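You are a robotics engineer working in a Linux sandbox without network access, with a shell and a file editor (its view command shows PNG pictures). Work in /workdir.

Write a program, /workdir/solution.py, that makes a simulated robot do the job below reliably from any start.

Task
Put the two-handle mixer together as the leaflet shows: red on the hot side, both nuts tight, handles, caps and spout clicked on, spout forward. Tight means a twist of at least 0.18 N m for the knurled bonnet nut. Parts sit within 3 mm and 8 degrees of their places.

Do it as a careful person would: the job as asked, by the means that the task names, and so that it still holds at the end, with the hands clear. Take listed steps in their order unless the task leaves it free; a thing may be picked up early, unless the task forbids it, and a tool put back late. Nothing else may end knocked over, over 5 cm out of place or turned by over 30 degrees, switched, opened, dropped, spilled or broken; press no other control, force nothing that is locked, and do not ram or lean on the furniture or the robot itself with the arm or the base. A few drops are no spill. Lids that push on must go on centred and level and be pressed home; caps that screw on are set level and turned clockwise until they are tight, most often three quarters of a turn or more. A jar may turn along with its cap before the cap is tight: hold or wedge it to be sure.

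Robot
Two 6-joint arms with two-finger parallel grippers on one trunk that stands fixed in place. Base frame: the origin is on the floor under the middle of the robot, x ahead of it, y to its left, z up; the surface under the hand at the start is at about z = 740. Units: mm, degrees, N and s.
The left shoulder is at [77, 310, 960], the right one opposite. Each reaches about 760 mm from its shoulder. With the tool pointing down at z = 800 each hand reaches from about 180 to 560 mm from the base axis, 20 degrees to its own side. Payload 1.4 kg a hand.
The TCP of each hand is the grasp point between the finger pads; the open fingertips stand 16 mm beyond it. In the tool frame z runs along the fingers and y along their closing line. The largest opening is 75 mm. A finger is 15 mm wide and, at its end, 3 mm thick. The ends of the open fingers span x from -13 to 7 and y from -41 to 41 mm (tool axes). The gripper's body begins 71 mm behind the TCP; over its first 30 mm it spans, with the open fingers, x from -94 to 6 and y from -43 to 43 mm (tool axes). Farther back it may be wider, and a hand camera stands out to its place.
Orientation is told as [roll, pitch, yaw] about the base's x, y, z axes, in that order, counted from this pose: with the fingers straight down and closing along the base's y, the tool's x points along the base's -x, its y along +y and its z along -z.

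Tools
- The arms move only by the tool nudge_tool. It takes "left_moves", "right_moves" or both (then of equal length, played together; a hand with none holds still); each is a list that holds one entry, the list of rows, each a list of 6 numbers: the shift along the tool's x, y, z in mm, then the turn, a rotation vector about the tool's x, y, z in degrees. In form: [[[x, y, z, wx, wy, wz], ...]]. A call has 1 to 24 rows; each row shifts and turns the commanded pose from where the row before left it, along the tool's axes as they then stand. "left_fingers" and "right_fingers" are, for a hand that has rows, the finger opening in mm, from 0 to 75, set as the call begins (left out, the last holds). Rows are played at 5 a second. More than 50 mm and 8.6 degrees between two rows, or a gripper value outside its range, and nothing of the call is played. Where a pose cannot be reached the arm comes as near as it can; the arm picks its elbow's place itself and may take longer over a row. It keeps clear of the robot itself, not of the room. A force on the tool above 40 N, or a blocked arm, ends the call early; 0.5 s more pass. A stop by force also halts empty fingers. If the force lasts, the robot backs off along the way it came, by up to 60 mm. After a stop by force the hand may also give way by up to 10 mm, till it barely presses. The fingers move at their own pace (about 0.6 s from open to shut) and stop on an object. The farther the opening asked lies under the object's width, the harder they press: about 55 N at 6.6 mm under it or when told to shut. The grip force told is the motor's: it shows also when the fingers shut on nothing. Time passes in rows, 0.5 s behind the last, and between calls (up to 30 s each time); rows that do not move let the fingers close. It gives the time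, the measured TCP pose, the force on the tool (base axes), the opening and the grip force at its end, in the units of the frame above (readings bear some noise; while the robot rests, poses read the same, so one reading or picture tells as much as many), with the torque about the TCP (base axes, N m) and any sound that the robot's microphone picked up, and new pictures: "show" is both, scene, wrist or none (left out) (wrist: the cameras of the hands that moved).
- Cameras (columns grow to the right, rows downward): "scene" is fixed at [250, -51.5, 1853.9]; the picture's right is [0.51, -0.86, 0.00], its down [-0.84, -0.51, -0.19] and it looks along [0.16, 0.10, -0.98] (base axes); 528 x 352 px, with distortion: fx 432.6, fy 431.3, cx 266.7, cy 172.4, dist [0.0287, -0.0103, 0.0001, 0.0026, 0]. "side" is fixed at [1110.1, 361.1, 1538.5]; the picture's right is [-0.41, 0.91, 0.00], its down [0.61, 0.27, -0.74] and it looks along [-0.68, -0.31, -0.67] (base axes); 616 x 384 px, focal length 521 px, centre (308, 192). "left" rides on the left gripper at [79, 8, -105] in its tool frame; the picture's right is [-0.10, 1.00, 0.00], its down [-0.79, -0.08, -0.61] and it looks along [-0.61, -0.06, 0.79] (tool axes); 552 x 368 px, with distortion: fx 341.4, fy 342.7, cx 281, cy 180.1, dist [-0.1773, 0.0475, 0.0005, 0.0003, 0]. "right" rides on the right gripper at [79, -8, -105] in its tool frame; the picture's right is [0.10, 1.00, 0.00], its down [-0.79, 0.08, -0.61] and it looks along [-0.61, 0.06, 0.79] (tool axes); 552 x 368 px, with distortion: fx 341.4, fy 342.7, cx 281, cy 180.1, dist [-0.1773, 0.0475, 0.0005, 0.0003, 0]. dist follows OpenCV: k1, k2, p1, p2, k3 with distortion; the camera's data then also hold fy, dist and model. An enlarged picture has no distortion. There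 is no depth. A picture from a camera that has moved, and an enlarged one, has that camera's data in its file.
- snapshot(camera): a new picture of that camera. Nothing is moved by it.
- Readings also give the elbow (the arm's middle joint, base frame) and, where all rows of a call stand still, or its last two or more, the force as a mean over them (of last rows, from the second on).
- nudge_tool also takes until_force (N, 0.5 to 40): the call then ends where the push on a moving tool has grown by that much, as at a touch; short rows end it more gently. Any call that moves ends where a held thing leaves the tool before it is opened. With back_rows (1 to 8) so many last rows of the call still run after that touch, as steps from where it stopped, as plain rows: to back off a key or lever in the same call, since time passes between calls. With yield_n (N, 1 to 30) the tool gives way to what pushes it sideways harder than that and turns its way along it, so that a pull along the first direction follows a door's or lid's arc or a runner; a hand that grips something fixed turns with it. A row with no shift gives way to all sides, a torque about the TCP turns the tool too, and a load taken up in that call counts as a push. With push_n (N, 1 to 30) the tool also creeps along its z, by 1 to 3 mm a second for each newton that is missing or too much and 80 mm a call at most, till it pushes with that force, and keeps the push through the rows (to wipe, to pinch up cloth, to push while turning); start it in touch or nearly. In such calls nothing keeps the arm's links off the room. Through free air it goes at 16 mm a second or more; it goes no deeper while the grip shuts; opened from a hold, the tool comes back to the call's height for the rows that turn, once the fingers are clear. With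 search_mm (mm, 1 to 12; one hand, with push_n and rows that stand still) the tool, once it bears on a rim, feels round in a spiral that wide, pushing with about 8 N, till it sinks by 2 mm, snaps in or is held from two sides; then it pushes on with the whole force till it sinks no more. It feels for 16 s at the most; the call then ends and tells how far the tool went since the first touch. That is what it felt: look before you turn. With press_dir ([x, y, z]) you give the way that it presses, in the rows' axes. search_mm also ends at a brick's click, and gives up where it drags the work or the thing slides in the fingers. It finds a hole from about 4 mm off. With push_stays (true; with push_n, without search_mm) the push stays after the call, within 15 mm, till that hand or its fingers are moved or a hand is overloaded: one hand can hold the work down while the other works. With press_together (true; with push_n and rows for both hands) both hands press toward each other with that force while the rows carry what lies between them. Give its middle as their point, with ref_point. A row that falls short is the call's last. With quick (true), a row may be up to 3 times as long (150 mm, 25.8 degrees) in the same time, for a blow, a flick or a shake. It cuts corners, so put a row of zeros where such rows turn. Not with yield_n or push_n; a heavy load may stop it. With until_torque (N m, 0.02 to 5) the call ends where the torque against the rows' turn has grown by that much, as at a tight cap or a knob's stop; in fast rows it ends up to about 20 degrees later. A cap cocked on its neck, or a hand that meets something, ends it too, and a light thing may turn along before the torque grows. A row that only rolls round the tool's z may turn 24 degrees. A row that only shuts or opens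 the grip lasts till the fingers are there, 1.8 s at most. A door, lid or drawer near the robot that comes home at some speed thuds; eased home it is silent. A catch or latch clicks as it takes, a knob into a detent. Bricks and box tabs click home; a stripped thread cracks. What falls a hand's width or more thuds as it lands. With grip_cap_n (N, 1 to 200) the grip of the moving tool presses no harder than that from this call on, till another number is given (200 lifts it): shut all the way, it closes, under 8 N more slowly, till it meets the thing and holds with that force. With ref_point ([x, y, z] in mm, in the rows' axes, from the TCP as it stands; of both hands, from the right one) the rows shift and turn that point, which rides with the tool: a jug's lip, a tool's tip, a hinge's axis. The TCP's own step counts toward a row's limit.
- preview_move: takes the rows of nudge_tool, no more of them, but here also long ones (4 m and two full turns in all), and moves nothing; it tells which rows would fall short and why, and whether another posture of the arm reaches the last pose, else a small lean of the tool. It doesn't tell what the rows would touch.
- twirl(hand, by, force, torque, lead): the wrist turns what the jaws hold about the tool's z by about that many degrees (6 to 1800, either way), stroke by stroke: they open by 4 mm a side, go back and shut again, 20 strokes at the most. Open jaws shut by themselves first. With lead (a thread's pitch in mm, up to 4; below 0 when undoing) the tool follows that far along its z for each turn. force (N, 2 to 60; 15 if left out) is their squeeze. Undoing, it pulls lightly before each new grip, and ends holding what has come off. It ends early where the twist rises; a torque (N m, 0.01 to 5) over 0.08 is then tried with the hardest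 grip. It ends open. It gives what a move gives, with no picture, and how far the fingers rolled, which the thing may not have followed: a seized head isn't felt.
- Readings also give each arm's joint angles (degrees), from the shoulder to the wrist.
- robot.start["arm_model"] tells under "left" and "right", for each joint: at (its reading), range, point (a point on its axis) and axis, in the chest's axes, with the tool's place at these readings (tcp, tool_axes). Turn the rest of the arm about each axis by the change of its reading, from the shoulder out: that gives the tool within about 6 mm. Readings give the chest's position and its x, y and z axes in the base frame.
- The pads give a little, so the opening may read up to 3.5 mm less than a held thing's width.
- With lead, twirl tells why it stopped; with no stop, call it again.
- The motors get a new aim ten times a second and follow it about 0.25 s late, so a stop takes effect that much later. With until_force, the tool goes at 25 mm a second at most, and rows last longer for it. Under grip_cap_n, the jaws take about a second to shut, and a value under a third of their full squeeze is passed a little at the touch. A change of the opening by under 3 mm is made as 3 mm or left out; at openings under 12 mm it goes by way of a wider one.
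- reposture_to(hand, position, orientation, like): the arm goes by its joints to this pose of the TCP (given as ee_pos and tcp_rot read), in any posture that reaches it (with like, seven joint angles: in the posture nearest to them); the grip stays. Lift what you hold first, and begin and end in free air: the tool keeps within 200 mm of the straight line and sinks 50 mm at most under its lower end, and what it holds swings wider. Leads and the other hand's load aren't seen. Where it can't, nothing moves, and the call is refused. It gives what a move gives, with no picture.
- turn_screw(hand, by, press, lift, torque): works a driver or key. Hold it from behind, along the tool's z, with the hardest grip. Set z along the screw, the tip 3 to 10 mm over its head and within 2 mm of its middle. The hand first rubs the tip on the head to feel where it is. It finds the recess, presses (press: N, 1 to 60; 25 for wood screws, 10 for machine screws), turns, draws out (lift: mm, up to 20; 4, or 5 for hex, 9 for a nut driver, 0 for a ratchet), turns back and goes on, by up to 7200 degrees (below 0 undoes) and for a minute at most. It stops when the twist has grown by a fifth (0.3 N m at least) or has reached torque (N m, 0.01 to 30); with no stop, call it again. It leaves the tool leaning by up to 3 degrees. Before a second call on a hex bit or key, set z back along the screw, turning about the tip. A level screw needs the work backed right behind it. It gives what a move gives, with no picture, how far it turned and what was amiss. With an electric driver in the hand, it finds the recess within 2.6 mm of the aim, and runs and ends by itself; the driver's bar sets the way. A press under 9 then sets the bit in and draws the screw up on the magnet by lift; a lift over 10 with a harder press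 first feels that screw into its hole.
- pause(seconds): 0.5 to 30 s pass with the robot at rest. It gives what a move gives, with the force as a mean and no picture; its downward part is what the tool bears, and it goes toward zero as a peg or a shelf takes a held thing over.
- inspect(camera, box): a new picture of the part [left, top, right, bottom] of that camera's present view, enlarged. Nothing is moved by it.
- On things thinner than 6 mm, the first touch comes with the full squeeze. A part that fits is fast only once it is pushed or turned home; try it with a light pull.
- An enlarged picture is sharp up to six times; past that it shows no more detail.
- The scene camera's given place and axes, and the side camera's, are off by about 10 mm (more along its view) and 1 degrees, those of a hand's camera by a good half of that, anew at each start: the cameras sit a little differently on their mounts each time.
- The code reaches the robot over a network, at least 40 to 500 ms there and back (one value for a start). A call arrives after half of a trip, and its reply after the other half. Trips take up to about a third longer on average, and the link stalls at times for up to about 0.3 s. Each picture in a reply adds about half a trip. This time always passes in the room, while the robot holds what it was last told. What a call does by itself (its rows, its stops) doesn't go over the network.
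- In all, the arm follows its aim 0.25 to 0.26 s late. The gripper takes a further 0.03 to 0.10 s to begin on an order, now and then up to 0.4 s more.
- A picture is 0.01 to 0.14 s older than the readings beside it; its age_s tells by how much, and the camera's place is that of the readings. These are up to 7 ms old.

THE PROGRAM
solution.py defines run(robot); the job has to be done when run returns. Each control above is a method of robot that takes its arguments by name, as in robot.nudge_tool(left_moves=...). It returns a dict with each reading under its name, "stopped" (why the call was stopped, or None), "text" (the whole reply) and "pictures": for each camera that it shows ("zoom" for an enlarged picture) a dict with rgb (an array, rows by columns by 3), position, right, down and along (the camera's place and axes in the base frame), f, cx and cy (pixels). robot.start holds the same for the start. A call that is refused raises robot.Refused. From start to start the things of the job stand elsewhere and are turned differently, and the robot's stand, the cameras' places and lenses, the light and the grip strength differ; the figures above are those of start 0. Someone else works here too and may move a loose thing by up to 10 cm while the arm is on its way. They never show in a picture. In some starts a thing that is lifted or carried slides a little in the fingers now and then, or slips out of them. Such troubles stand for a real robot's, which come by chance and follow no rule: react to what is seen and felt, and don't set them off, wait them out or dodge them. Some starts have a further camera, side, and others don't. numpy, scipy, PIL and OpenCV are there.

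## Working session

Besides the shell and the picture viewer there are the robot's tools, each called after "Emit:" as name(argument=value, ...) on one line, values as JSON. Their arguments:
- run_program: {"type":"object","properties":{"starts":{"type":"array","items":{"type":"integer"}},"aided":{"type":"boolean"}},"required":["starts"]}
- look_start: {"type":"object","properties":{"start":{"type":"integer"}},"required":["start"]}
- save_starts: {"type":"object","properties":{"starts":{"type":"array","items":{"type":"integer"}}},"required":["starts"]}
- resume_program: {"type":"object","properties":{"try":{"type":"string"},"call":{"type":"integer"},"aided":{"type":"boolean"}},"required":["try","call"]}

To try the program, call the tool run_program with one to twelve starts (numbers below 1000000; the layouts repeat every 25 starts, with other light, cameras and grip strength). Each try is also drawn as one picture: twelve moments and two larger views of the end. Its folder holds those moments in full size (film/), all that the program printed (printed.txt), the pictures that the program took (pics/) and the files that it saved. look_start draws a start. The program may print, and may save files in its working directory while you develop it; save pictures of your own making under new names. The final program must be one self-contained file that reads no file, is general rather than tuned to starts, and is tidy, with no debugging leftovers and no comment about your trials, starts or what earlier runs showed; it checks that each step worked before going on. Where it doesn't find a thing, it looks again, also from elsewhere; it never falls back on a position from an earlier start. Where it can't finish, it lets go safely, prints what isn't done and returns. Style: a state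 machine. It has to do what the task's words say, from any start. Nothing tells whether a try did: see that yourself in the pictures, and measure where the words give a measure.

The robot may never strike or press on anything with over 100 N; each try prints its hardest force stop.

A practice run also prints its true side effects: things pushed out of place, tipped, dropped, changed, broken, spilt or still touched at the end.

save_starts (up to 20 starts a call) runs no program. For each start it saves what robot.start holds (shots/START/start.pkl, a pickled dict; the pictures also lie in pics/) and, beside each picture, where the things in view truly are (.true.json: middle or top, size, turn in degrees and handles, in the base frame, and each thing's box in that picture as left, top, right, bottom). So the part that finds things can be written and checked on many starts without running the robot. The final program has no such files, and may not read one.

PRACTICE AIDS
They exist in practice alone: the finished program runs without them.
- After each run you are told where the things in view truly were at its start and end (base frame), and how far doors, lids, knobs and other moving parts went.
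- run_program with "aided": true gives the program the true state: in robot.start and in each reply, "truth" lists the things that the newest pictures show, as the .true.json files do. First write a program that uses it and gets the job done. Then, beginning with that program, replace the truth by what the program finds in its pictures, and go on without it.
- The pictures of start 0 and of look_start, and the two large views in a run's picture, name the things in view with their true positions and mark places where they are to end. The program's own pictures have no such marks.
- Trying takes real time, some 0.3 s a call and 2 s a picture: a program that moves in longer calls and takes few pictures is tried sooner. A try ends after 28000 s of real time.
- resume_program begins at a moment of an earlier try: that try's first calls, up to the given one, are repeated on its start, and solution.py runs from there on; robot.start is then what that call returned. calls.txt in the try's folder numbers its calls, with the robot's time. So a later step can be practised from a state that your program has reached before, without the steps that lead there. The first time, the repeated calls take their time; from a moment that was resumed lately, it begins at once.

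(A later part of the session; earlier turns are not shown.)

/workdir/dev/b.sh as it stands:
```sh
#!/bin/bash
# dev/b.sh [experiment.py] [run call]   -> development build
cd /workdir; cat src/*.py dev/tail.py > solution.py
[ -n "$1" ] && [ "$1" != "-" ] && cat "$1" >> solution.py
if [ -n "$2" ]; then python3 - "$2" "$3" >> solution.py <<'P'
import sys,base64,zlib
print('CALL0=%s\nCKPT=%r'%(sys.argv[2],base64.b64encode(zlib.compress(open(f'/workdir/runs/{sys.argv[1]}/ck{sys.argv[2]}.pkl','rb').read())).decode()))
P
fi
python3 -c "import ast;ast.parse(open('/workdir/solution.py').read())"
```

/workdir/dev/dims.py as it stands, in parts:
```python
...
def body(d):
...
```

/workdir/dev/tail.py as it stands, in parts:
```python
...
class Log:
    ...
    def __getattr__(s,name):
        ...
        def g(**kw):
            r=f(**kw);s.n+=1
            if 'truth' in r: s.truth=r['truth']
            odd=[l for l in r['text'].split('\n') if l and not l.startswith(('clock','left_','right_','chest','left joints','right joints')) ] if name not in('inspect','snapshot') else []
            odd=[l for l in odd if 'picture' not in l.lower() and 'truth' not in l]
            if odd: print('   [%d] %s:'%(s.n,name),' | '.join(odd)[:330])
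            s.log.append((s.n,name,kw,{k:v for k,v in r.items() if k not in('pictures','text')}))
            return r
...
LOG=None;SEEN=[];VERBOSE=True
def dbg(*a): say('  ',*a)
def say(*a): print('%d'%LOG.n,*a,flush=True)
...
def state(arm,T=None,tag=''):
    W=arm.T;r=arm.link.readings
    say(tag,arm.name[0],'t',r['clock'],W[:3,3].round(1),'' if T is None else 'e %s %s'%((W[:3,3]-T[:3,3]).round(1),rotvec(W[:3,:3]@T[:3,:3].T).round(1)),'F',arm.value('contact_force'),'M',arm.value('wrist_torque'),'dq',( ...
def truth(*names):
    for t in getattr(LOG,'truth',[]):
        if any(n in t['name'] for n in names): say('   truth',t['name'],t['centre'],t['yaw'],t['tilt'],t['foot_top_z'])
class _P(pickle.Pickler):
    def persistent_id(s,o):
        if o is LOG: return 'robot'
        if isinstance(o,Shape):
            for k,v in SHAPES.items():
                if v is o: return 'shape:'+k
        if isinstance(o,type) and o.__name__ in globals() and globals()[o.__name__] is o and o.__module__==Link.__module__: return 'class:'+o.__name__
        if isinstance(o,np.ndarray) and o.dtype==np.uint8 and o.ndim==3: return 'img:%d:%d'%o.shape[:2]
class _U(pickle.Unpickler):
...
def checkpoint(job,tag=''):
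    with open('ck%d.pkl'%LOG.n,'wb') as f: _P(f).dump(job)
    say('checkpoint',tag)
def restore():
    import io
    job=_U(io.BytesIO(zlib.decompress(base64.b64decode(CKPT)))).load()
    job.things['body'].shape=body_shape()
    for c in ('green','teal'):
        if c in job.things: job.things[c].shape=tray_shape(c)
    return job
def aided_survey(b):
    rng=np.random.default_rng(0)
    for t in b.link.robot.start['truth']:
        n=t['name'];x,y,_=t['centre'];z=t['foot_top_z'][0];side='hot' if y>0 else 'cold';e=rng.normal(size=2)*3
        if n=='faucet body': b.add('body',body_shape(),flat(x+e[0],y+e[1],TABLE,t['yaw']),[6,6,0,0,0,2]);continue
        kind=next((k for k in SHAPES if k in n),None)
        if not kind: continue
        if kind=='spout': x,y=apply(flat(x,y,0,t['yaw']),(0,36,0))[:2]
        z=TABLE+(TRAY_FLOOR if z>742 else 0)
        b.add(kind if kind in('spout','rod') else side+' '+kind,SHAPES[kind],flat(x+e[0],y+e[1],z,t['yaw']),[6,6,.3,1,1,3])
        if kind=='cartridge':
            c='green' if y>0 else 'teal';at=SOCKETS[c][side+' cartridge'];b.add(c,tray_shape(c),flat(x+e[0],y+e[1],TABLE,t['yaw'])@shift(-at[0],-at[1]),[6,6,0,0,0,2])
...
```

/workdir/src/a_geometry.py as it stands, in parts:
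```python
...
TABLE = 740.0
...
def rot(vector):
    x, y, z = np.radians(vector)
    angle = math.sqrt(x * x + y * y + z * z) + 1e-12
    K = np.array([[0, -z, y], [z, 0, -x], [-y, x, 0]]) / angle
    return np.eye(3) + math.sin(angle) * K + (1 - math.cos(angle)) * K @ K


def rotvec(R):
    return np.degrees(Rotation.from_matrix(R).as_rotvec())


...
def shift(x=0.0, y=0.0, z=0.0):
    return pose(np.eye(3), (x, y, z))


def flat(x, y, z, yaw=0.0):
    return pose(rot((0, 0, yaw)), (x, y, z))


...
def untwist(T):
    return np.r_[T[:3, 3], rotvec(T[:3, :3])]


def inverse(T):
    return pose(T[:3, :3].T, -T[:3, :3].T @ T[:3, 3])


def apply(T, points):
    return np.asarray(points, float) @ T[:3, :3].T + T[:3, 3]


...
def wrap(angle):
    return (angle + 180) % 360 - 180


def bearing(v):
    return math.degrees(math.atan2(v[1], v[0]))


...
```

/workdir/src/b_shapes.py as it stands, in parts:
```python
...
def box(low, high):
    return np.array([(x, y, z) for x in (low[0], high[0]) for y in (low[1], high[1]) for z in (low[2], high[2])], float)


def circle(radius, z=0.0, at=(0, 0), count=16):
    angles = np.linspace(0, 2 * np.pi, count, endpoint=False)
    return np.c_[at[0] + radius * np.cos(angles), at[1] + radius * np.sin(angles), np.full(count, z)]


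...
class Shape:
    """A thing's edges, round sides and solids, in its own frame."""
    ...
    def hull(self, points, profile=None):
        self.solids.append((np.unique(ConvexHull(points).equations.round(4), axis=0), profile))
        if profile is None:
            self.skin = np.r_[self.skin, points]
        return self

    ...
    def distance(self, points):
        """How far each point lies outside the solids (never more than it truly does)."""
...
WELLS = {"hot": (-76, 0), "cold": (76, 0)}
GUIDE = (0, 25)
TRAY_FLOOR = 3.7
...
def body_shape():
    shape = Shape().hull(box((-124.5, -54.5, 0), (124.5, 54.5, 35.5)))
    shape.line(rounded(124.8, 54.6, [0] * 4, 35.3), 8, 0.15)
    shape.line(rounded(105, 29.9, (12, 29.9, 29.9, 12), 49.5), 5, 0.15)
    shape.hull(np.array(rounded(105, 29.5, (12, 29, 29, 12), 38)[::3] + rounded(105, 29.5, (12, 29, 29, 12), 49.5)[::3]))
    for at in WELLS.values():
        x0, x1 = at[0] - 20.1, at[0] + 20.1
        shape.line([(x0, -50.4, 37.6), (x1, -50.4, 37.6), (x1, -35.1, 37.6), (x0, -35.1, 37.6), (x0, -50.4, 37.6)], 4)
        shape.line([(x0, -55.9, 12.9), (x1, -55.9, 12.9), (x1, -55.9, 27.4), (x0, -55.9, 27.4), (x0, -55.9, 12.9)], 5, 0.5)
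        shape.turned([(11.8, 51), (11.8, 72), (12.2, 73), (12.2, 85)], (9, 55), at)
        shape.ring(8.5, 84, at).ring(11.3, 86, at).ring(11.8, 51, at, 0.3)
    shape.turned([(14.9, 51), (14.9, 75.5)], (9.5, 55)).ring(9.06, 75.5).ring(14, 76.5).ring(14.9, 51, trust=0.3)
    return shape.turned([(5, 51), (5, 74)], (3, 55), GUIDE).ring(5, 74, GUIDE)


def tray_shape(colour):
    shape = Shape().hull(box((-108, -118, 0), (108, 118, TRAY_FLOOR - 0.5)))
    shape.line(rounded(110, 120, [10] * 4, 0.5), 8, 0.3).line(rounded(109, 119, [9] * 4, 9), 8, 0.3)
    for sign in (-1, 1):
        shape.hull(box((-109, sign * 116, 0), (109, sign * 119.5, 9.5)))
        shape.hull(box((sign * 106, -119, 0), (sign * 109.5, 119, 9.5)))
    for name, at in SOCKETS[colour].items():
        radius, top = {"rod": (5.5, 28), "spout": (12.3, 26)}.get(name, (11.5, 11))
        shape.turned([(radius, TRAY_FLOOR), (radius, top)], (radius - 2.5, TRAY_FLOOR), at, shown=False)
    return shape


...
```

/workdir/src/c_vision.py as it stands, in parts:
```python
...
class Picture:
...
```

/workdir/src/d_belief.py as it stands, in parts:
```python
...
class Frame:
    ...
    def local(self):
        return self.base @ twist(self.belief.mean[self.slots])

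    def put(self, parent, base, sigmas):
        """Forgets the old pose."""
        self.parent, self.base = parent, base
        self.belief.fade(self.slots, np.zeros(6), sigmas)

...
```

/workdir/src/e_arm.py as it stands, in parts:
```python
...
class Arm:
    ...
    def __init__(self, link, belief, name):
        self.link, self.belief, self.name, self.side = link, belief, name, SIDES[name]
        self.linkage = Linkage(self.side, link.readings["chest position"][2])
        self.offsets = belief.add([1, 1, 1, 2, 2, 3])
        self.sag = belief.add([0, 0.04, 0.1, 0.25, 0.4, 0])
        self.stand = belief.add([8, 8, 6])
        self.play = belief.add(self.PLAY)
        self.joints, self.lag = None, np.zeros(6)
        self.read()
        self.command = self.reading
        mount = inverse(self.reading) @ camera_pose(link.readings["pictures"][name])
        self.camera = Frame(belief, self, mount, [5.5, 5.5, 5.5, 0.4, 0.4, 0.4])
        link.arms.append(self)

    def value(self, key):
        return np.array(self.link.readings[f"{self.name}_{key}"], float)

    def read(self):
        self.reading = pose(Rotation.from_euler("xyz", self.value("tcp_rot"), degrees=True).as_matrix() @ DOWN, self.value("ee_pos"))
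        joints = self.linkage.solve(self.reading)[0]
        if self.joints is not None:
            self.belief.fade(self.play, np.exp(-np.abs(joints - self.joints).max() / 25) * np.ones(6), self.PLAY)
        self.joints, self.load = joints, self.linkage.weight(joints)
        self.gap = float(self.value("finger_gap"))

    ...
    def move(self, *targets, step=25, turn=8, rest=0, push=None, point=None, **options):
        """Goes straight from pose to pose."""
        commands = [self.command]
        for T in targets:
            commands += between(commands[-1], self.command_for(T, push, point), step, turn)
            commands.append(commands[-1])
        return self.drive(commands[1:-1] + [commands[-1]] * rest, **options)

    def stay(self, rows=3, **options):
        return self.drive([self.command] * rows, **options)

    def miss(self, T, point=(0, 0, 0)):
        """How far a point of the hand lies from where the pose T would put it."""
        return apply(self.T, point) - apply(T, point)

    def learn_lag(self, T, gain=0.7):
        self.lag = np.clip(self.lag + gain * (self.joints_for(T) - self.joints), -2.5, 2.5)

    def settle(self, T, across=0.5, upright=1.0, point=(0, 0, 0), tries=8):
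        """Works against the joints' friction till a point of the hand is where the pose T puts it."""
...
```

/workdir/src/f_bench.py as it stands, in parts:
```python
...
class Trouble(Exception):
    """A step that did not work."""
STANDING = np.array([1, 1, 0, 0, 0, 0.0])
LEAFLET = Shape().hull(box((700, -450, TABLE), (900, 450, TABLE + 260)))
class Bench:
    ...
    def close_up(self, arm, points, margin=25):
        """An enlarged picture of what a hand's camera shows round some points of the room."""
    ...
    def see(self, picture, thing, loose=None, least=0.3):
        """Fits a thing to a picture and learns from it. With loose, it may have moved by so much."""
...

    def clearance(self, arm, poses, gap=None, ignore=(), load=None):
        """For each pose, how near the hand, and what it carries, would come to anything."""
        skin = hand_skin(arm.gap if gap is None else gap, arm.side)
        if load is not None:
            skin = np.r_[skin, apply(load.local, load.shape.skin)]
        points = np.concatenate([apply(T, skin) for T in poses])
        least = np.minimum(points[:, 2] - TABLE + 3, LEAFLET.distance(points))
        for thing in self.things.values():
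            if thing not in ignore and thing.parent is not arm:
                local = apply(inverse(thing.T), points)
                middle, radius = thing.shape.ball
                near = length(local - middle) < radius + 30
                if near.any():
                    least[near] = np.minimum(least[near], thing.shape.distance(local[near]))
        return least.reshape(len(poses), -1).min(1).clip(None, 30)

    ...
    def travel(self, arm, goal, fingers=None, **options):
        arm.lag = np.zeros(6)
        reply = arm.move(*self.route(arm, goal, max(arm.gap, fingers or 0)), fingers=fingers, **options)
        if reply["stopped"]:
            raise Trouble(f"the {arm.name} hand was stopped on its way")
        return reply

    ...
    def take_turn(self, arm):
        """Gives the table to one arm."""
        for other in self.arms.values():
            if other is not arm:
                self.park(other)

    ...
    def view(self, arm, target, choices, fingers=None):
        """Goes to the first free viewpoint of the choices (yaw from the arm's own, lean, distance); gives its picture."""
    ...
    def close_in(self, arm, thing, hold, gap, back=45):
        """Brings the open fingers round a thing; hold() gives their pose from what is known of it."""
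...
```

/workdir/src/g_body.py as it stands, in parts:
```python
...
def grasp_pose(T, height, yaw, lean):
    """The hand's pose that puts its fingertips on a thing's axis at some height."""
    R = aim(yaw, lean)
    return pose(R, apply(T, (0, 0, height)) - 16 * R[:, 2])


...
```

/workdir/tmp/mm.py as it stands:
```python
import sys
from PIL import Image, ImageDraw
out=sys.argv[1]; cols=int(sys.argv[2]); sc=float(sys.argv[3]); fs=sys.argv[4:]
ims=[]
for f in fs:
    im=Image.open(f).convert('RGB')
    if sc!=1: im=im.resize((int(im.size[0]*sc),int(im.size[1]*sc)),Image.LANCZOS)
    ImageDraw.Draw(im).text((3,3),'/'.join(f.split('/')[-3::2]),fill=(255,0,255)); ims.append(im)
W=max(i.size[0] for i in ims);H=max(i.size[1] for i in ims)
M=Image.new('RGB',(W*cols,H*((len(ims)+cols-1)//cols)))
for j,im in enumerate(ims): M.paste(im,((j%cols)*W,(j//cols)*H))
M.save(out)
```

```bash
cd /workdir; cat > src/h_parts.py <<'E'


# ---------------------------------------------------------------- taking parts and putting them in


@dataclass
class Kind:
    tip: float        # how high up the part the fingertips hold it
    width: float      # its width there
    squeeze: float
    lean: float       # the lean of the hand that suits it
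    lift: float       # the rise that frees it from its holder
    entry: float      # its foot's height over the table where it meets its partner,
    home: float       # and where it is in place


KINDS = {
    "seat": Kind(5, 16.2, 8, 5, 10, 86, 54),
    "cartridge": Kind(32, 11.4, 200, 25, 25, 86, 64.2),
    "nut": Kind(5, 32.4, 200, 0, 10, 126, 75),
    "bell": Kind(30, 45, 30, 15, 10, 126, 51),
    "handle": Kind(10, 43.4, 200, 10, 10, 126, 104),
    "cap": Kind(8.5, 22, 30, 5, 10, 135, 127),
    "spout": Kind(45, 16.6, 200, 25, 35, 76.5, 53),
    "rod": Kind(88, 13, 30, 25, 35, 74, 51),
}


class Fitter:
    """One part on its way from the table into the mixer."""

    def __init__(self, bench, name):
        self.bench, self.part, self.body = bench, bench.things[name], bench.things["body"]
        self.kind = KINDS[name.split()[-1]]
        self.site = WELLS.get(name.split()[0], GUIDE if name == "rod" else (0, 0))
        self.arm, self.turn = None, 0.0

    def target(self, height, turn=0.0):
        """The part's pose on its own axis of the body."""
        return self.body.T @ flat(*self.site, height, turn)

    def hand_at(self, height):
        return self.target(height, self.turn) @ inverse(self.part.local)

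    def best_turn(self, arm, grip):
        """How the part, held by grip, is best turned when it goes in, and what that is worth."""
        kind, best = self.kind, (-np.inf, 0.0)
        for turn in [0.0] if self.part.name == "spout" else np.arange(-180, 180, 10.0):
            holds = [self.target(height, turn) @ grip for height in (kind.entry + 15, max(kind.home, kind.entry - 60))]
            room = min(arm.room(T) for T in holds)
            askew = abs(wrap(bearing(holds[0][:3, 1]) - 90 - arm.facing(holds[0][:3, 3])))
            if room > 8 and askew < 100:
                clear = self.bench.clearance(arm, holds, kind.width + 8, (self.part, self.body)).min()
                best = max(best, (2 * min(clear, 8) + 0.2 * min(room, 30) - 0.05 * askew, turn))
        return best

    def choose_grasp(self):
        """The hand, its yaw and lean, and the opening that suit both the taking and the putting in."""
        bench, kind, T = self.bench, self.kind, self.part.T
        best = (-np.inf,)
        for arm in bench.arms.values():
            facing = arm.facing(T[:3, 3])
            for lean in range(0, 51, 5):
                placing = None
                for yaw in [bearing(T[:3, 1])] if self.part.name == "spout" else facing + np.arange(-90, 91, 15):
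                    hold = grasp_pose(T, kind.tip, yaw, lean)
                    room = min(arm.room(each) for each in (hold, shift(z=kind.lift) @ hold, hold @ shift(z=-45)))
                    if room < 8:
                        continue
                    placing = placing or self.best_turn(arm, inverse(T) @ hold)
                    for spare in (22, 14, 8):
                        gap = min(kind.width + spare, 75)
                        clear = bench.clearance(arm, [hold, hold @ shift(z=-12), hold @ shift(z=-30)], gap, (self.part,), False).min()
                        worth = (2 * min(clear, 7) + 0.25 * spare + 0.2 * min(room, 25) - 0.25 * abs(lean - kind.lean)
                                 - 0.05 * abs(wrap(yaw - facing)) + placing[0])
                        if worth > best[0]:
                            best = worth, arm, yaw, lean, gap
        if len(best) == 1:
            raise Trouble(f"the {self.part.name} is out of reach")
        return best[1:]

    def fetch(self):
        bench, part, kind = self.bench, self.part, self.kind
        arm, yaw, lean, gap = self.choose_grasp()
        dbg('grasp', part.name, arm.name, round(yaw), lean, gap)
        self.arm = arm
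        bench.take_turn(arm)
        bench.close_in(arm, part, lambda: grasp_pose(part.T, kind.tip, yaw, lean), gap)
        arm.stay(6, fingers=0, grip_cap_n=kind.squeeze)
        dbg('shut', arm.gap, arm.value('gripper_force'))
        if not kind.width - 4.5 < arm.gap < kind.width + 2:
            raise Trouble(f"the fingers missed the {part.name}")
        nominal = grasp_pose(np.eye(4), kind.tip, 90, lean)
        x, _, z = arm.miss(grasp_pose(part.T, kind.tip, yaw, lean), (0, 0, 16)) @ rot((0, 0, yaw))
        start = arm.T
        part.put(arm, inverse(shift(y=x, z=z) @ nominal), [0.2, 1.0, 1.0, 3.0, 0.5, 0.5])
        for rise in np.arange(5, kind.lift + 1, 5):
            arm.move(shift(z=rise) @ start, step=5)
            arm.learn_lag(shift(z=rise) @ start, 0.5)
            dbg('lift', rise, arm.miss(shift(z=rise) @ start, (0, 0, 16)), arm.value('contact_force'))

    def look(self):
        """Learns from a close picture how the part lies in the fingers and where it has to go."""
        bench, arm, part = self.bench, self.arm, self.part
        bench.see(bench.picture(arm), self.body, 8 * STANDING)
        site = apply(self.target(0), np.r_[circle(16, 70), circle(16, self.kind.entry)])
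        picture = bench.close_up(arm, np.r_[apply(part.T, part.shape.skin), site])
        bench.see(picture, part)
        bench.see(picture, self.body)

    def offer(self):
        bench, arm, kind = self.bench, self.arm, self.kind
        self.turn = self.best_turn(arm, inverse(self.part.local))[1]
        bench.travel(arm, self.hand_at(kind.entry + 15), rest=2)
        self.look()
E
python3 - <<'E'
s=open('/workdir/src/f_bench.py').read()
s=s.replace('''    def clearance(self, arm, poses, gap=None, ignore=(), load=None):''','''    def clearance(self, arm, poses, gap=None, ignore=(), floor=True, load=None):''')
s=s.replace('''        least = np.minimum(points[:, 2] - TABLE + 3, LEAFLET.distance(points))
''','''        least = np.minimum(points[:, 2] - TABLE if floor else np.inf, LEAFLET.distance(points))
''')
open('/workdir/src/f_bench.py','w').write(s)
s=open('/workdir/src/b_shapes.py').read()
s=s.replace("shape = Shape().hull(box((-108, -118, 0), (108, 118, TRAY_FLOOR - 0.5)))","shape = Shape()")
open('/workdir/src/b_shapes.py','w').write(s)
s=open('/workdir/dev/tail.py').read()
s=s.replace("and 'truth' not in l]","and 'truth' not in l and 'stops so far' not in l]")
s=s.replace("def _noop","def _noop")
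s+='''
def rel(f,tag=''):
    P=inverse(f.target(0,f.turn))@f.part.T
    state(f.arm,None,tag);say('      part',P[:3,3].round(2),rotvec(P[:3,:3]).round(1))
def zoom(f,name):
    pic=f.bench.close_up(f.arm,apply(f.target(0),np.r_[circle(20,f.kind.entry-25),circle(20,f.kind.entry+20)]));cv2.imwrite('z%04d_%s.jpg'%(LOG.n,name),pic.raw[::-1,::-1,::-1]);return pic
'''
open('/workdir/dev/tail.py','w').write(s)
E
cat > dev/x3.py <<'E'
def main(R):
    b=restore();body=b.things['body']
    for a in list(b.arms.values())[::-1]:
        b.take_turn(a)
        for v in [(20,20,200),(-25,10,220)]:
            pic=b.view(a,apply(body.T,(0,0,50)),[(v[0],l,v[2]) for l in range(v[1],50,8)],75)
            b.see(pic,body,8*STANDING)
    say(untwist(body.T));checkpoint(b)
    f=Fitter(b,'hot seat');t=time.time();f.fetch();say(time.time()-t)
    f.offer();rel(f)
    arm=f.arm;foot=f.part.local[:3,3]
    arm.move(f.hand_at(90),step=5);arm.settle(f.hand_at(90),.3,.7,foot);rel(f);f.look();rel(f);checkpoint(f)
    arm.settle(f.hand_at(89),.3,.7,foot);rel(f);zoom(f,'a')
    for h in (87,85,83,81,79):
        arm.move(f.hand_at(h),step=2);rel(f,h)
    zoom(f,'b');truth('seat')
    arm.stay(4,fingers=26);zoom(f,'c');arm.move(shift(z=40)@arm.T,show='wrist');truth('seat');zoom(f,'d');checkpoint(b)
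E
dev/b.sh dev/x3.py 015_start0 93
```

```text
(no output)
```

Emit:
resume_program(try="015_start0", call=93, aided=true)

```text
start 0: the program crashed; ended at 139 s after 3 calls; force stops 0; side effects: none; picture: runs/016_start0/film.png
truly, at the start (base frame, mm): faucet body middle [537.0, -52.0, 783.0], turned -128.0 degrees; rubber seat middle [442.0, 146.0, 749.0], turned -10.0 degrees; hot cartridge middle [600.0, 230.0, 775.0], turned -90.0 degrees; cover bell middle [525.0, 290.0, 768.0], turned -90.0 degrees; rubber seat middle [445.0, -380.0, 749.0], turned -90.0 degrees; cold cartridge middle [600.0, -315.0, 775.0], turned -90.0 degrees; cover bell middle [525.0, -260.0, 768.0], turned -90.0 degrees; drain lift rod middle [600.0, 160.0, 794.0], turned -90.0 degrees; knurled bonnet nut middle [441.0, 205.0, 752.0], turned 18.0 degrees; red banded handle middle [529.0, 220.0, 759.0], turned 28.0 degrees; hot index cap middle [459.0, 366.0, 748.0], turned 37.0 degrees; knurled bonnet nut middle [383.0, -313.0, 748.0], turned 151.0 degrees; blue banded handle middle [525.0, -340.0, 759.0], turned -90.0 degrees; cold index cap middle [465.0, -280.0, 752.0], turned 140.0 degrees; faucet spout middle [564.0, -385.0, 801.0], turned -90.0 degrees; faucet fittings tray middle [525.0, -320.0, 754.0], turned -90.0 degrees
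truly, at the end (base frame, mm): faucet body middle [300.0, -6.0, 783.0], turned -90.0 degrees; rubber seat middle [442.0, 146.0, 749.0], turned -10.0 degrees; hot cartridge middle [600.0, 230.0, 775.0], turned -90.0 degrees; cover bell middle [525.0, 290.0, 768.0], turned -90.0 degrees; rubber seat middle [445.0, -380.0, 749.0], turned -90.0 degrees; cold cartridge middle [600.0, -315.0, 775.0], turned -90.0 degrees; cover bell middle [525.0, -260.0, 768.0], turned -90.0 degrees; drain lift rod middle [600.0, 160.0, 794.0], turned -90.0 degrees; knurled bonnet nut middle [441.0, 205.0, 752.0], turned 18.0 degrees; red banded handle middle [529.0, 220.0, 759.0], turned 28.0 degrees; hot index cap middle [459.0, 366.0, 748.0], turned 37.0 degrees; knurled bonnet nut middle [383.0, -313.0, 748.0], turned 151.0 degrees; blue banded handle middle [525.0, -340.0, 759.0], turned -90.0 degrees; cold index cap middle [465.0, -280.0, 752.0], turned 140.0 degrees; faucet spout middle [564.0, -385.0, 801.0], turned -90.0 degrees; faucet fittings tray middle [525.0, -320.0, 754.0], turned -90.0 degrees
94   see body  ok 0.53 off [-0.2  1.2  0.3 -0.3  0.4 -0.3] moved [0.4 0.7 0.  0.  0.  0.2] sur 9 0.3s
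95   see body  ok 0.47 off [-2.7 -0.4  0.9 -0.   0.4 -0.2] moved [-0.  -0.2  0.   0.   0.  -0.1] sur 5 0.3s
calls 96 real 7 s
Traceback (most recent call last):
  File "solution.py", line 1243, in run
    try: (globals().get('main') or _run)(LOG)
         ~~~~~~~~~~~~~~~~~~~~~~~~~~~~~~~^^^^^
  File "solution.py", line 1258, in main
    b.see(pic,body,8*STANDING)
    ~~~~~^^^^^^^^^^^^^^^^^^^^^
  File "solution.py", line 1191, in see
    before=thing.local;ok=_see(s,picture,thing,*a,**k);fit,bl,exp,dt=LAST
                          ~~~~^^^^^^^^^^^^^^^^^^^^^^^^
  File "solution.py", line 815, in see
    T, spread = self.belief.spread(picture.camera, thing)
                                   ^^^^^^^^^^^^^^
AttributeError: 'NoneType' object has no attribute 'camera'
```

```bash
cd /workdir; sed -i 's/\[(v\[0\],l,v\[2\]) for l in range(v\[1\],50,8)\]/[(v[0],l,d) for d in (v[2],v[2]+30) for l in range(v[1],50,8)]/' dev/x3.py; dev/b.sh dev/x3.py 015_start0 93
```

```text
(no output)
```

Emit:
resume_program(try="015_start0", call=93, aided=true)

```text
start 0: the program crashed; ended at 173 s after 20 calls; force stops 0; side effects: fc seat hot is still touched; picture: runs/017_start0/film.png
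truly, at the start (base frame, mm): faucet body middle [537.0, -52.0, 783.0], turned -128.0 degrees; rubber seat middle [442.0, 146.0, 749.0], turned -10.0 degrees; hot cartridge middle [600.0, 230.0, 775.0], turned -90.0 degrees; cover bell middle [525.0, 290.0, 768.0], turned -90.0 degrees; rubber seat middle [445.0, -380.0, 749.0], turned -90.0 degrees; cold cartridge middle [600.0, -315.0, 775.0], turned -90.0 degrees; cover bell middle [525.0, -260.0, 768.0], turned -90.0 degrees; drain lift rod middle [600.0, 160.0, 794.0], turned -90.0 degrees; knurled bonnet nut middle [441.0, 205.0, 752.0], turned 18.0 degrees; red banded handle middle [529.0, 220.0, 759.0], turned 28.0 degrees; hot index cap middle [459.0, 366.0, 748.0], turned 37.0 degrees; knurled bonnet nut middle [383.0, -313.0, 748.0], turned 151.0 degrees; blue banded handle middle [525.0, -340.0, 759.0], turned -90.0 degrees; cold index cap middle [465.0, -280.0, 752.0], turned 140.0 degrees; faucet spout middle [564.0, -385.0, 801.0], turned -90.0 degrees; faucet fittings tray middle [525.0, -320.0, 754.0], turned -90.0 degrees
truly, at the end (base frame, mm): faucet body middle [300.0, -6.0, 783.0], turned -90.0 degrees; rubber seat middle [303.0, 71.0, 848.0], turned 32.0 degrees; hot cartridge middle [600.0, 230.0, 775.0], turned -90.0 degrees; cover bell middle [525.0, 290.0, 768.0], turned -90.0 degrees; rubber seat middle [445.0, -380.0, 749.0], turned -90.0 degrees; cold cartridge middle [600.0, -315.0, 775.0], turned -90.0 degrees; cover bell middle [525.0, -260.0, 768.0], turned -90.0 degrees; drain lift rod middle [600.0, 160.0, 794.0], turned -90.0 degrees; knurled bonnet nut middle [441.0, 205.0, 752.0], turned 18.0 degrees; red banded handle middle [529.0, 220.0, 759.0], turned 28.0 degrees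; hot index cap middle [459.0, 366.0, 748.0], turned 37.0 degrees; knurled bonnet nut middle [383.0, -313.0, 748.0], turned 151.0 degrees; blue banded handle middle [525.0, -340.0, 759.0], turned -90.0 degrees; cold index cap middle [465.0, -280.0, 752.0], turned 140.0 degrees; faucet spout middle [564.0, -385.0, 801.0], turned -90.0 degrees; faucet tray middle [525.0, 230.0, 754.0], turned -90.0 degrees
94   see body  ok 0.53 off [-0.2  1.2  0.3 -0.3  0.4 -0.3] moved [0.4 0.7 0.  0.  0.  0.2] sur 9 0.3s
95   see body  ok 0.47 off [-2.4 -0.3  0.9 -0.1  0.4 -0.1] moved [ 0.  -0.1  0.   0.   0.  -0. ] sur 4 0.2s
97   see body  ok 0.51 off [ 2.4  0.9  2.   0.1  0.  -0.2] moved [ 0.3 -0.2  0.   0.   0.   0. ] sur 2 0.3s
98   see body  ok 0.55 off [-0.8  1.2  0.5 -0.3  0.1 -0.1] moved [-0.1  0.3  0.   0.   0.   0.1] sur 7 0.3s
98 [292.99  -5.17 740.     0.     0.   -89.53]
98 checkpoint 
98    grasp hot seat left -82 5 38.2
99   see hot seat  ok 0.70 off [-9.5  0.2  0.1  0.1 -0.   0.1] moved [-7.5  0.   0.   0.  -0.1  0. ] sur 2 0.1s
104    close_in -35 [ 0.92 -0.91  2.11]
107    close_in -12 [-0.3  -0.56  0.75]
108    close_in 0 [ 0.68 -0.44  0.88]
109    shut 15.4 7.3
110    lift 5 [-2.64 -0.51 -4.5 ] [-5.1  3.9  1.1]
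111    lift 10 [-2.94 -0.26 -3.9 ] [-3.3  2.9 -1. ]
111 19.93086814880371
113   see body  ok 0.52 off [ 0.2 -0.8 -0.3 -0.1  0.3 -0.3] moved [ 0.3 -0.1  0.   0.   0.  -0.2] sur 5 0.3s
calls 113 real 37 s
Traceback (most recent call last):
  File "solution.py", line 1243, in run
    try: (globals().get('main') or _run)(LOG)
         ~~~~~~~~~~~~~~~~~~~~~~~~~~~~~~~^^^^^
  File "solution.py", line 1261, in main
    f.offer();rel(f)
    ~~~~~~~^^
  File "solution.py", line 1156, in offer
    self.look()
    ~~~~~~~~~^^
  File "solution.py", line 1148, in look
    picture = bench.close_up(arm, np.r_[apply(part.T, part.shape.skin), site])
  File "solution.py", line 791, in close_up
    whole = Picture(self.link.robot.start["pictures"][arm.name], arm.camera)
                    ~~~~~~~~~~~~~~~~~~~~~~~~~~~~~~~~~^^^^^^^^^^
KeyError: 'left'
```

```bash
cd /workdir; python3 - <<'E'
s=open('/workdir/src/f_bench.py').read()
s=s.replace('''        whole = Picture(self.link.robot.start["pictures"][arm.name], arm.camera)
''','''        whole = arm.first_picture
''')
open('/workdir/src/f_bench.py','w').write(s)
s=open('/workdir/src/e_arm.py').read()
s=s.replace('''        link.arms.append(self)
''','''        self.first_picture = Picture(link.readings["pictures"][name], self.camera)
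        link.arms.append(self)
''')
open('/workdir/src/e_arm.py','w').write(s)
s=open('/workdir/dev/tail.py').read()
s=s.replace('''    job.things['body'].shape=body_shape()
    for c in ('green','teal'):
        if c in job.things: job.things[c].shape=tray_shape(c)
''','''    b=getattr(job,'bench',job)
    b.things['body'].shape=body_shape()
    for c in ('green','teal'):
        if c in b.things: b.things[c].shape=tray_shape(c)
    for a in b.arms.values():
        if not hasattr(a,'first_picture'): a.first_picture=Picture(dict(rgb=np.zeros((368,552,3),np.uint8),f=341.4,fy=342.7,cx=281,cy=180.1,dist=[-0.1773,0.0475,0.0005,0.0003,0]),a.camera)
    if hasattr(job,'kind'): job.kind=KINDS[job.part.name.split()[-1]]
''')
s=s.replace("        if isinstance(o,np.ndarray) and o.dtype==np.uint8","        if isinstance(o,np.ndarray) and o.dtype==np.float32 and o.ndim==3: return 'img:1:1'\n        if isinstance(o,np.ndarray) and o.dtype==np.uint8")
open('/workdir/dev/tail.py','w').write(s)
s=open('/workdir/dev/x3.py').read()
i=s.index("    for a in list");j=s.index("    f=Fitter")
open('/workdir/dev/x3.py','w').write(s[:i]+s[j:])
E
dev/b.sh dev/x3.py 017_start0 98
```

```text
(no output)
```

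Emit:
resume_program(try="017_start0", call=98, aided=true)

```text
start 0: the program ran to its end; ended at 197 s after 43 calls; force stops 0; side effects: none; picture: runs/018_start0/film.png
truly, at the start (base frame, mm): faucet body middle [537.0, -52.0, 783.0], turned -128.0 degrees; rubber seat middle [442.0, 146.0, 749.0], turned -10.0 degrees; hot cartridge middle [600.0, 230.0, 775.0], turned -90.0 degrees; cover bell middle [525.0, 290.0, 768.0], turned -90.0 degrees; rubber seat middle [445.0, -380.0, 749.0], turned -90.0 degrees; cold cartridge middle [600.0, -315.0, 775.0], turned -90.0 degrees; cover bell middle [525.0, -260.0, 768.0], turned -90.0 degrees; drain lift rod middle [600.0, 160.0, 794.0], turned -90.0 degrees; knurled bonnet nut middle [441.0, 205.0, 752.0], turned 18.0 degrees; red banded handle middle [529.0, 220.0, 759.0], turned 28.0 degrees; hot index cap middle [459.0, 366.0, 748.0], turned 37.0 degrees; knurled bonnet nut middle [383.0, -313.0, 748.0], turned 151.0 degrees; blue banded handle middle [525.0, -340.0, 759.0], turned -90.0 degrees; cold index cap middle [465.0, -280.0, 752.0], turned 140.0 degrees; faucet spout middle [564.0, -385.0, 801.0], turned -90.0 degrees; faucet fittings tray middle [525.0, -320.0, 754.0], turned -90.0 degrees
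truly, at the end (base frame, mm): faucet body middle [300.0, -6.0, 783.0], turned -90.0 degrees; rubber seat middle [300.0, 69.0, 797.0], turned 35.0 degrees; hot cartridge middle [600.0, 230.0, 775.0], turned -90.0 degrees; cover bell middle [525.0, 290.0, 768.0], turned -90.0 degrees; rubber seat middle [445.0, -380.0, 749.0], turned -90.0 degrees; cold cartridge middle [600.0, -315.0, 775.0], turned -90.0 degrees; cover bell middle [525.0, -260.0, 768.0], turned -90.0 degrees; drain lift rod middle [600.0, 160.0, 794.0], turned -90.0 degrees; knurled bonnet nut middle [441.0, 205.0, 752.0], turned 18.0 degrees; red banded handle middle [529.0, 220.0, 759.0], turned 28.0 degrees; hot index cap middle [459.0, 366.0, 748.0], turned 37.0 degrees; knurled bonnet nut middle [383.0, -313.0, 748.0], turned 151.0 degrees; blue banded handle middle [525.0, -340.0, 759.0], turned -90.0 degrees; cold index cap middle [465.0, -280.0, 752.0], turned 140.0 degrees; faucet spout middle [564.0, -385.0, 801.0], turned -90.0 degrees; faucet tray middle [525.0, 230.0, 754.0], turned -90.0 degrees
  0.   0.  -0.2] sur 4 0.3s
113   see hot seat zoom ok 0.30 off [-0.2  1.6  1.3 -2.8 -0.1 -0. ] moved [-0.1  1.6  1.2 -2.8 -0.1  0. ] sur 6 0.1s
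113   see body zoom ok 0.46 off [-0.2  0.2  0.5 -0.   0.   0.3] moved [ 0. -0.  0.  0.  0. -0.] sur 8 0.1s
113  l t 171.0 [291.2  72.3 859.7]  F [0.1 0.6 0. ] M [ 0.    0.01 -0.03] dq [-0.3  0.7 -0.7  0.4 -0.3 -0.4] gap 15.4 7.1
113       part [ -0.01  -0.04 102.62] [-2.3  0.2  0.4]
120  l t 179.1 [290.6  72.9 846.9]  F [ 1.2 -0.3  0.6] M [ 0.04  0.05 -0.02] dq [ 0.2  0.3 -1.1  1.2 -0.4  0.4] gap 15.4 7.6
120       part [ 0.07 -0.11 89.98] [ 0.2 -0.  -0.2]
121   see body  ok 0.54 off [ 0.5 -0.2 -0.2  0.1  0.1 -0.1] moved [ 0.1 -0.1  0.   0.   0.  -0. ] sur 2 0.3s
122   see hot seat zoom NO 0.30 off [-0.   0.   0.  -0.1  0.  -0. ] moved [0. 0. 0. 0. 0. 0.] sur 2 0.1s
122   see body zoom ok 0.48 off [-0.1  0.2  0.3  0.  -0.   0.2] moved [ 0. -0.  0.  0.  0.  0.] sur 5 0.1s
122  l t 179.1 [290.8  73.1 846.9]  F [ 1.2 -0.3  0.6] M [ 0.04  0.05 -0.02] dq [ 0.2  0.3 -1.1  1.2 -0.4  0.4] gap 15.4 7.6
122       part [-0.3  -0.17 89.98] [ 0.1 -0.  -0.2]
122 checkpoint 
130  l t 187.4 [290.3  73.1 845.8]  F [0.1 0.3 0.2] M [-0.02  0.02  0.01] dq [ 0.1 -0.1 -0.9  1.3 -0.4  0. ] gap 15.4 7.4
130       part [-0.03 -0.63 88.9 ] [ 0.  -0.1  0.1]
132 87 l t 188.8 [290.7  72.9 845.6]  F [ 0.3 -0.5  0.3] M [0.03 0.01 0.  ] dq [ 0.1  0.1 -0.7  1.  -0.4  0.1] gap 15.4 7.4
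132       part [-0.19 -0.09 88.69] [ 0.1 -0.1  0.1]
133 85 l t 189.8 [290.5  71.6 845.1]  F [-0.4  1.4 -2.4] M [-0.04 -0.03 -0.09] dq [-0.1  0.2 -0.4  0.7 -0.4  0.1] gap 15.4 7.7
133       part [ 1.05  0.61 88.19] [ 0.2 -0.1 -0.1]
134 83 l t 190.9 [290.5  72.2 843.4]  F [ 0.6 -0.7  1.1] M [ 0.02  0.02 -0.01] dq [-0.   0.3 -0.5  0.7 -0.4  0. ] gap 15.4 8.0
134       part [ 0.6   0.24 86.5 ] [ 0.2 -0.1 -0. ]
135 81 l t 191.9 [291.   72.5 841.8]  F [-0.1 -0.7  2.6] M [-0.01 -0.03  0.03] dq [ 0.1  0.4 -0.6  0.7 -0.4  0. ] gap 15.4 7.6
135       part [-0.01  0.39 84.91] [ 0.3 -0.1  0.1]
136 79 l t 193.0 [290.9  72.4 841.8]  F [-0.1 -1.5  2.8] M [ 0.04 -0.01 -0.02] dq [ 0.   0.6 -0.3  0.3 -0.4  0. ] gap 15.4 7.8
136       part [ 0.13  0.38 84.91] [ 0.3 -0.1  0.1]
137    truth rubber seat [300.0, 68.0, 830.0] 32.0 3 [824.0, 835.0]
137    truth rubber seat [445.0, -380.0, 749.0] -90.0 0 [744.0, 754.0]
140    truth rubber seat [300.0, 69.0, 797.0] 35.0 0 [792.0, 802.0]
140    truth rubber seat [445.0, -380.0, 749.0] -90.0 0 [744.0, 754.0]
141 checkpoint 
calls 141 real 55 s
```

```bash
cd /workdir; head -16 runs/018_start0/printed.txt | cut -c1-200; rm -f tmp/a.png; python3 tmp/mm.py tmp/a.png 3 0.8 runs/018_start0/v*.jpg runs/018_start0/z*.jpg
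```

```text
98    grasp hot seat left -82 5 38.2
99   see hot seat  ok 0.69 off [-9.7  0.5  0.1  0.1 -0.1  0.1] moved [-7.6  0.2  0.   0.  -0.1  0. ] sur 2 0.1s
103    close_in -35 [0.83 0.37 0.79]
106    close_in -12 [-0.27 -0.56  0.46]
107    close_in 0 [-0.63 -0.05  0.62]
108    shut 15.4 7.3
109    lift 5 [-1.97  2.21 -4.93] [-4.3  1.8  0.5]
110    lift 10 [-1.76  1.08 -3.93] [ 6.8 -2.7 -2.7]
110 19.991666555404663
112   see body  ok 0.54 off [ 0.  -0.7  0.  -0.   0.3 -0.3] moved [ 0.3 -0.1  0.   0.   0.  -0.2] sur 4 0.3s
113   see hot seat zoom ok 0.30 off [-0.2  1.6  1.3 -2.8 -0.1 -0. ] moved [-0.1  1.6  1.2 -2.8 -0.1  0. ] sur 6 0.1s
113   see body zoom ok 0.46 off [-0.2  0.2  0.5 -0.   0.   0.3] moved [ 0. -0.  0.  0.  0. -0.] sur 8 0.1s
113  l t 171.0 [291.2  72.3 859.7]  F [0.1 0.6 0. ] M [ 0.    0.01 -0.03] dq [-0.3  0.7 -0.7  0.4 -0.3 -0.4] gap 15.4 7.1
113       part [ -0.01  -0.04 102.62] [-2.3  0.2  0.4]
120  l t 179.1 [290.6  72.9 846.9]  F [ 1.2 -0.3  0.6] M [ 0.04  0.05 -0.02] dq [ 0.2  0.3 -1.1  1.2 -0.4  0.4] gap 15.4 7.6
120       part [ 0.07 -0.11 89.98] [ 0.2 -0.  -0.2]
```

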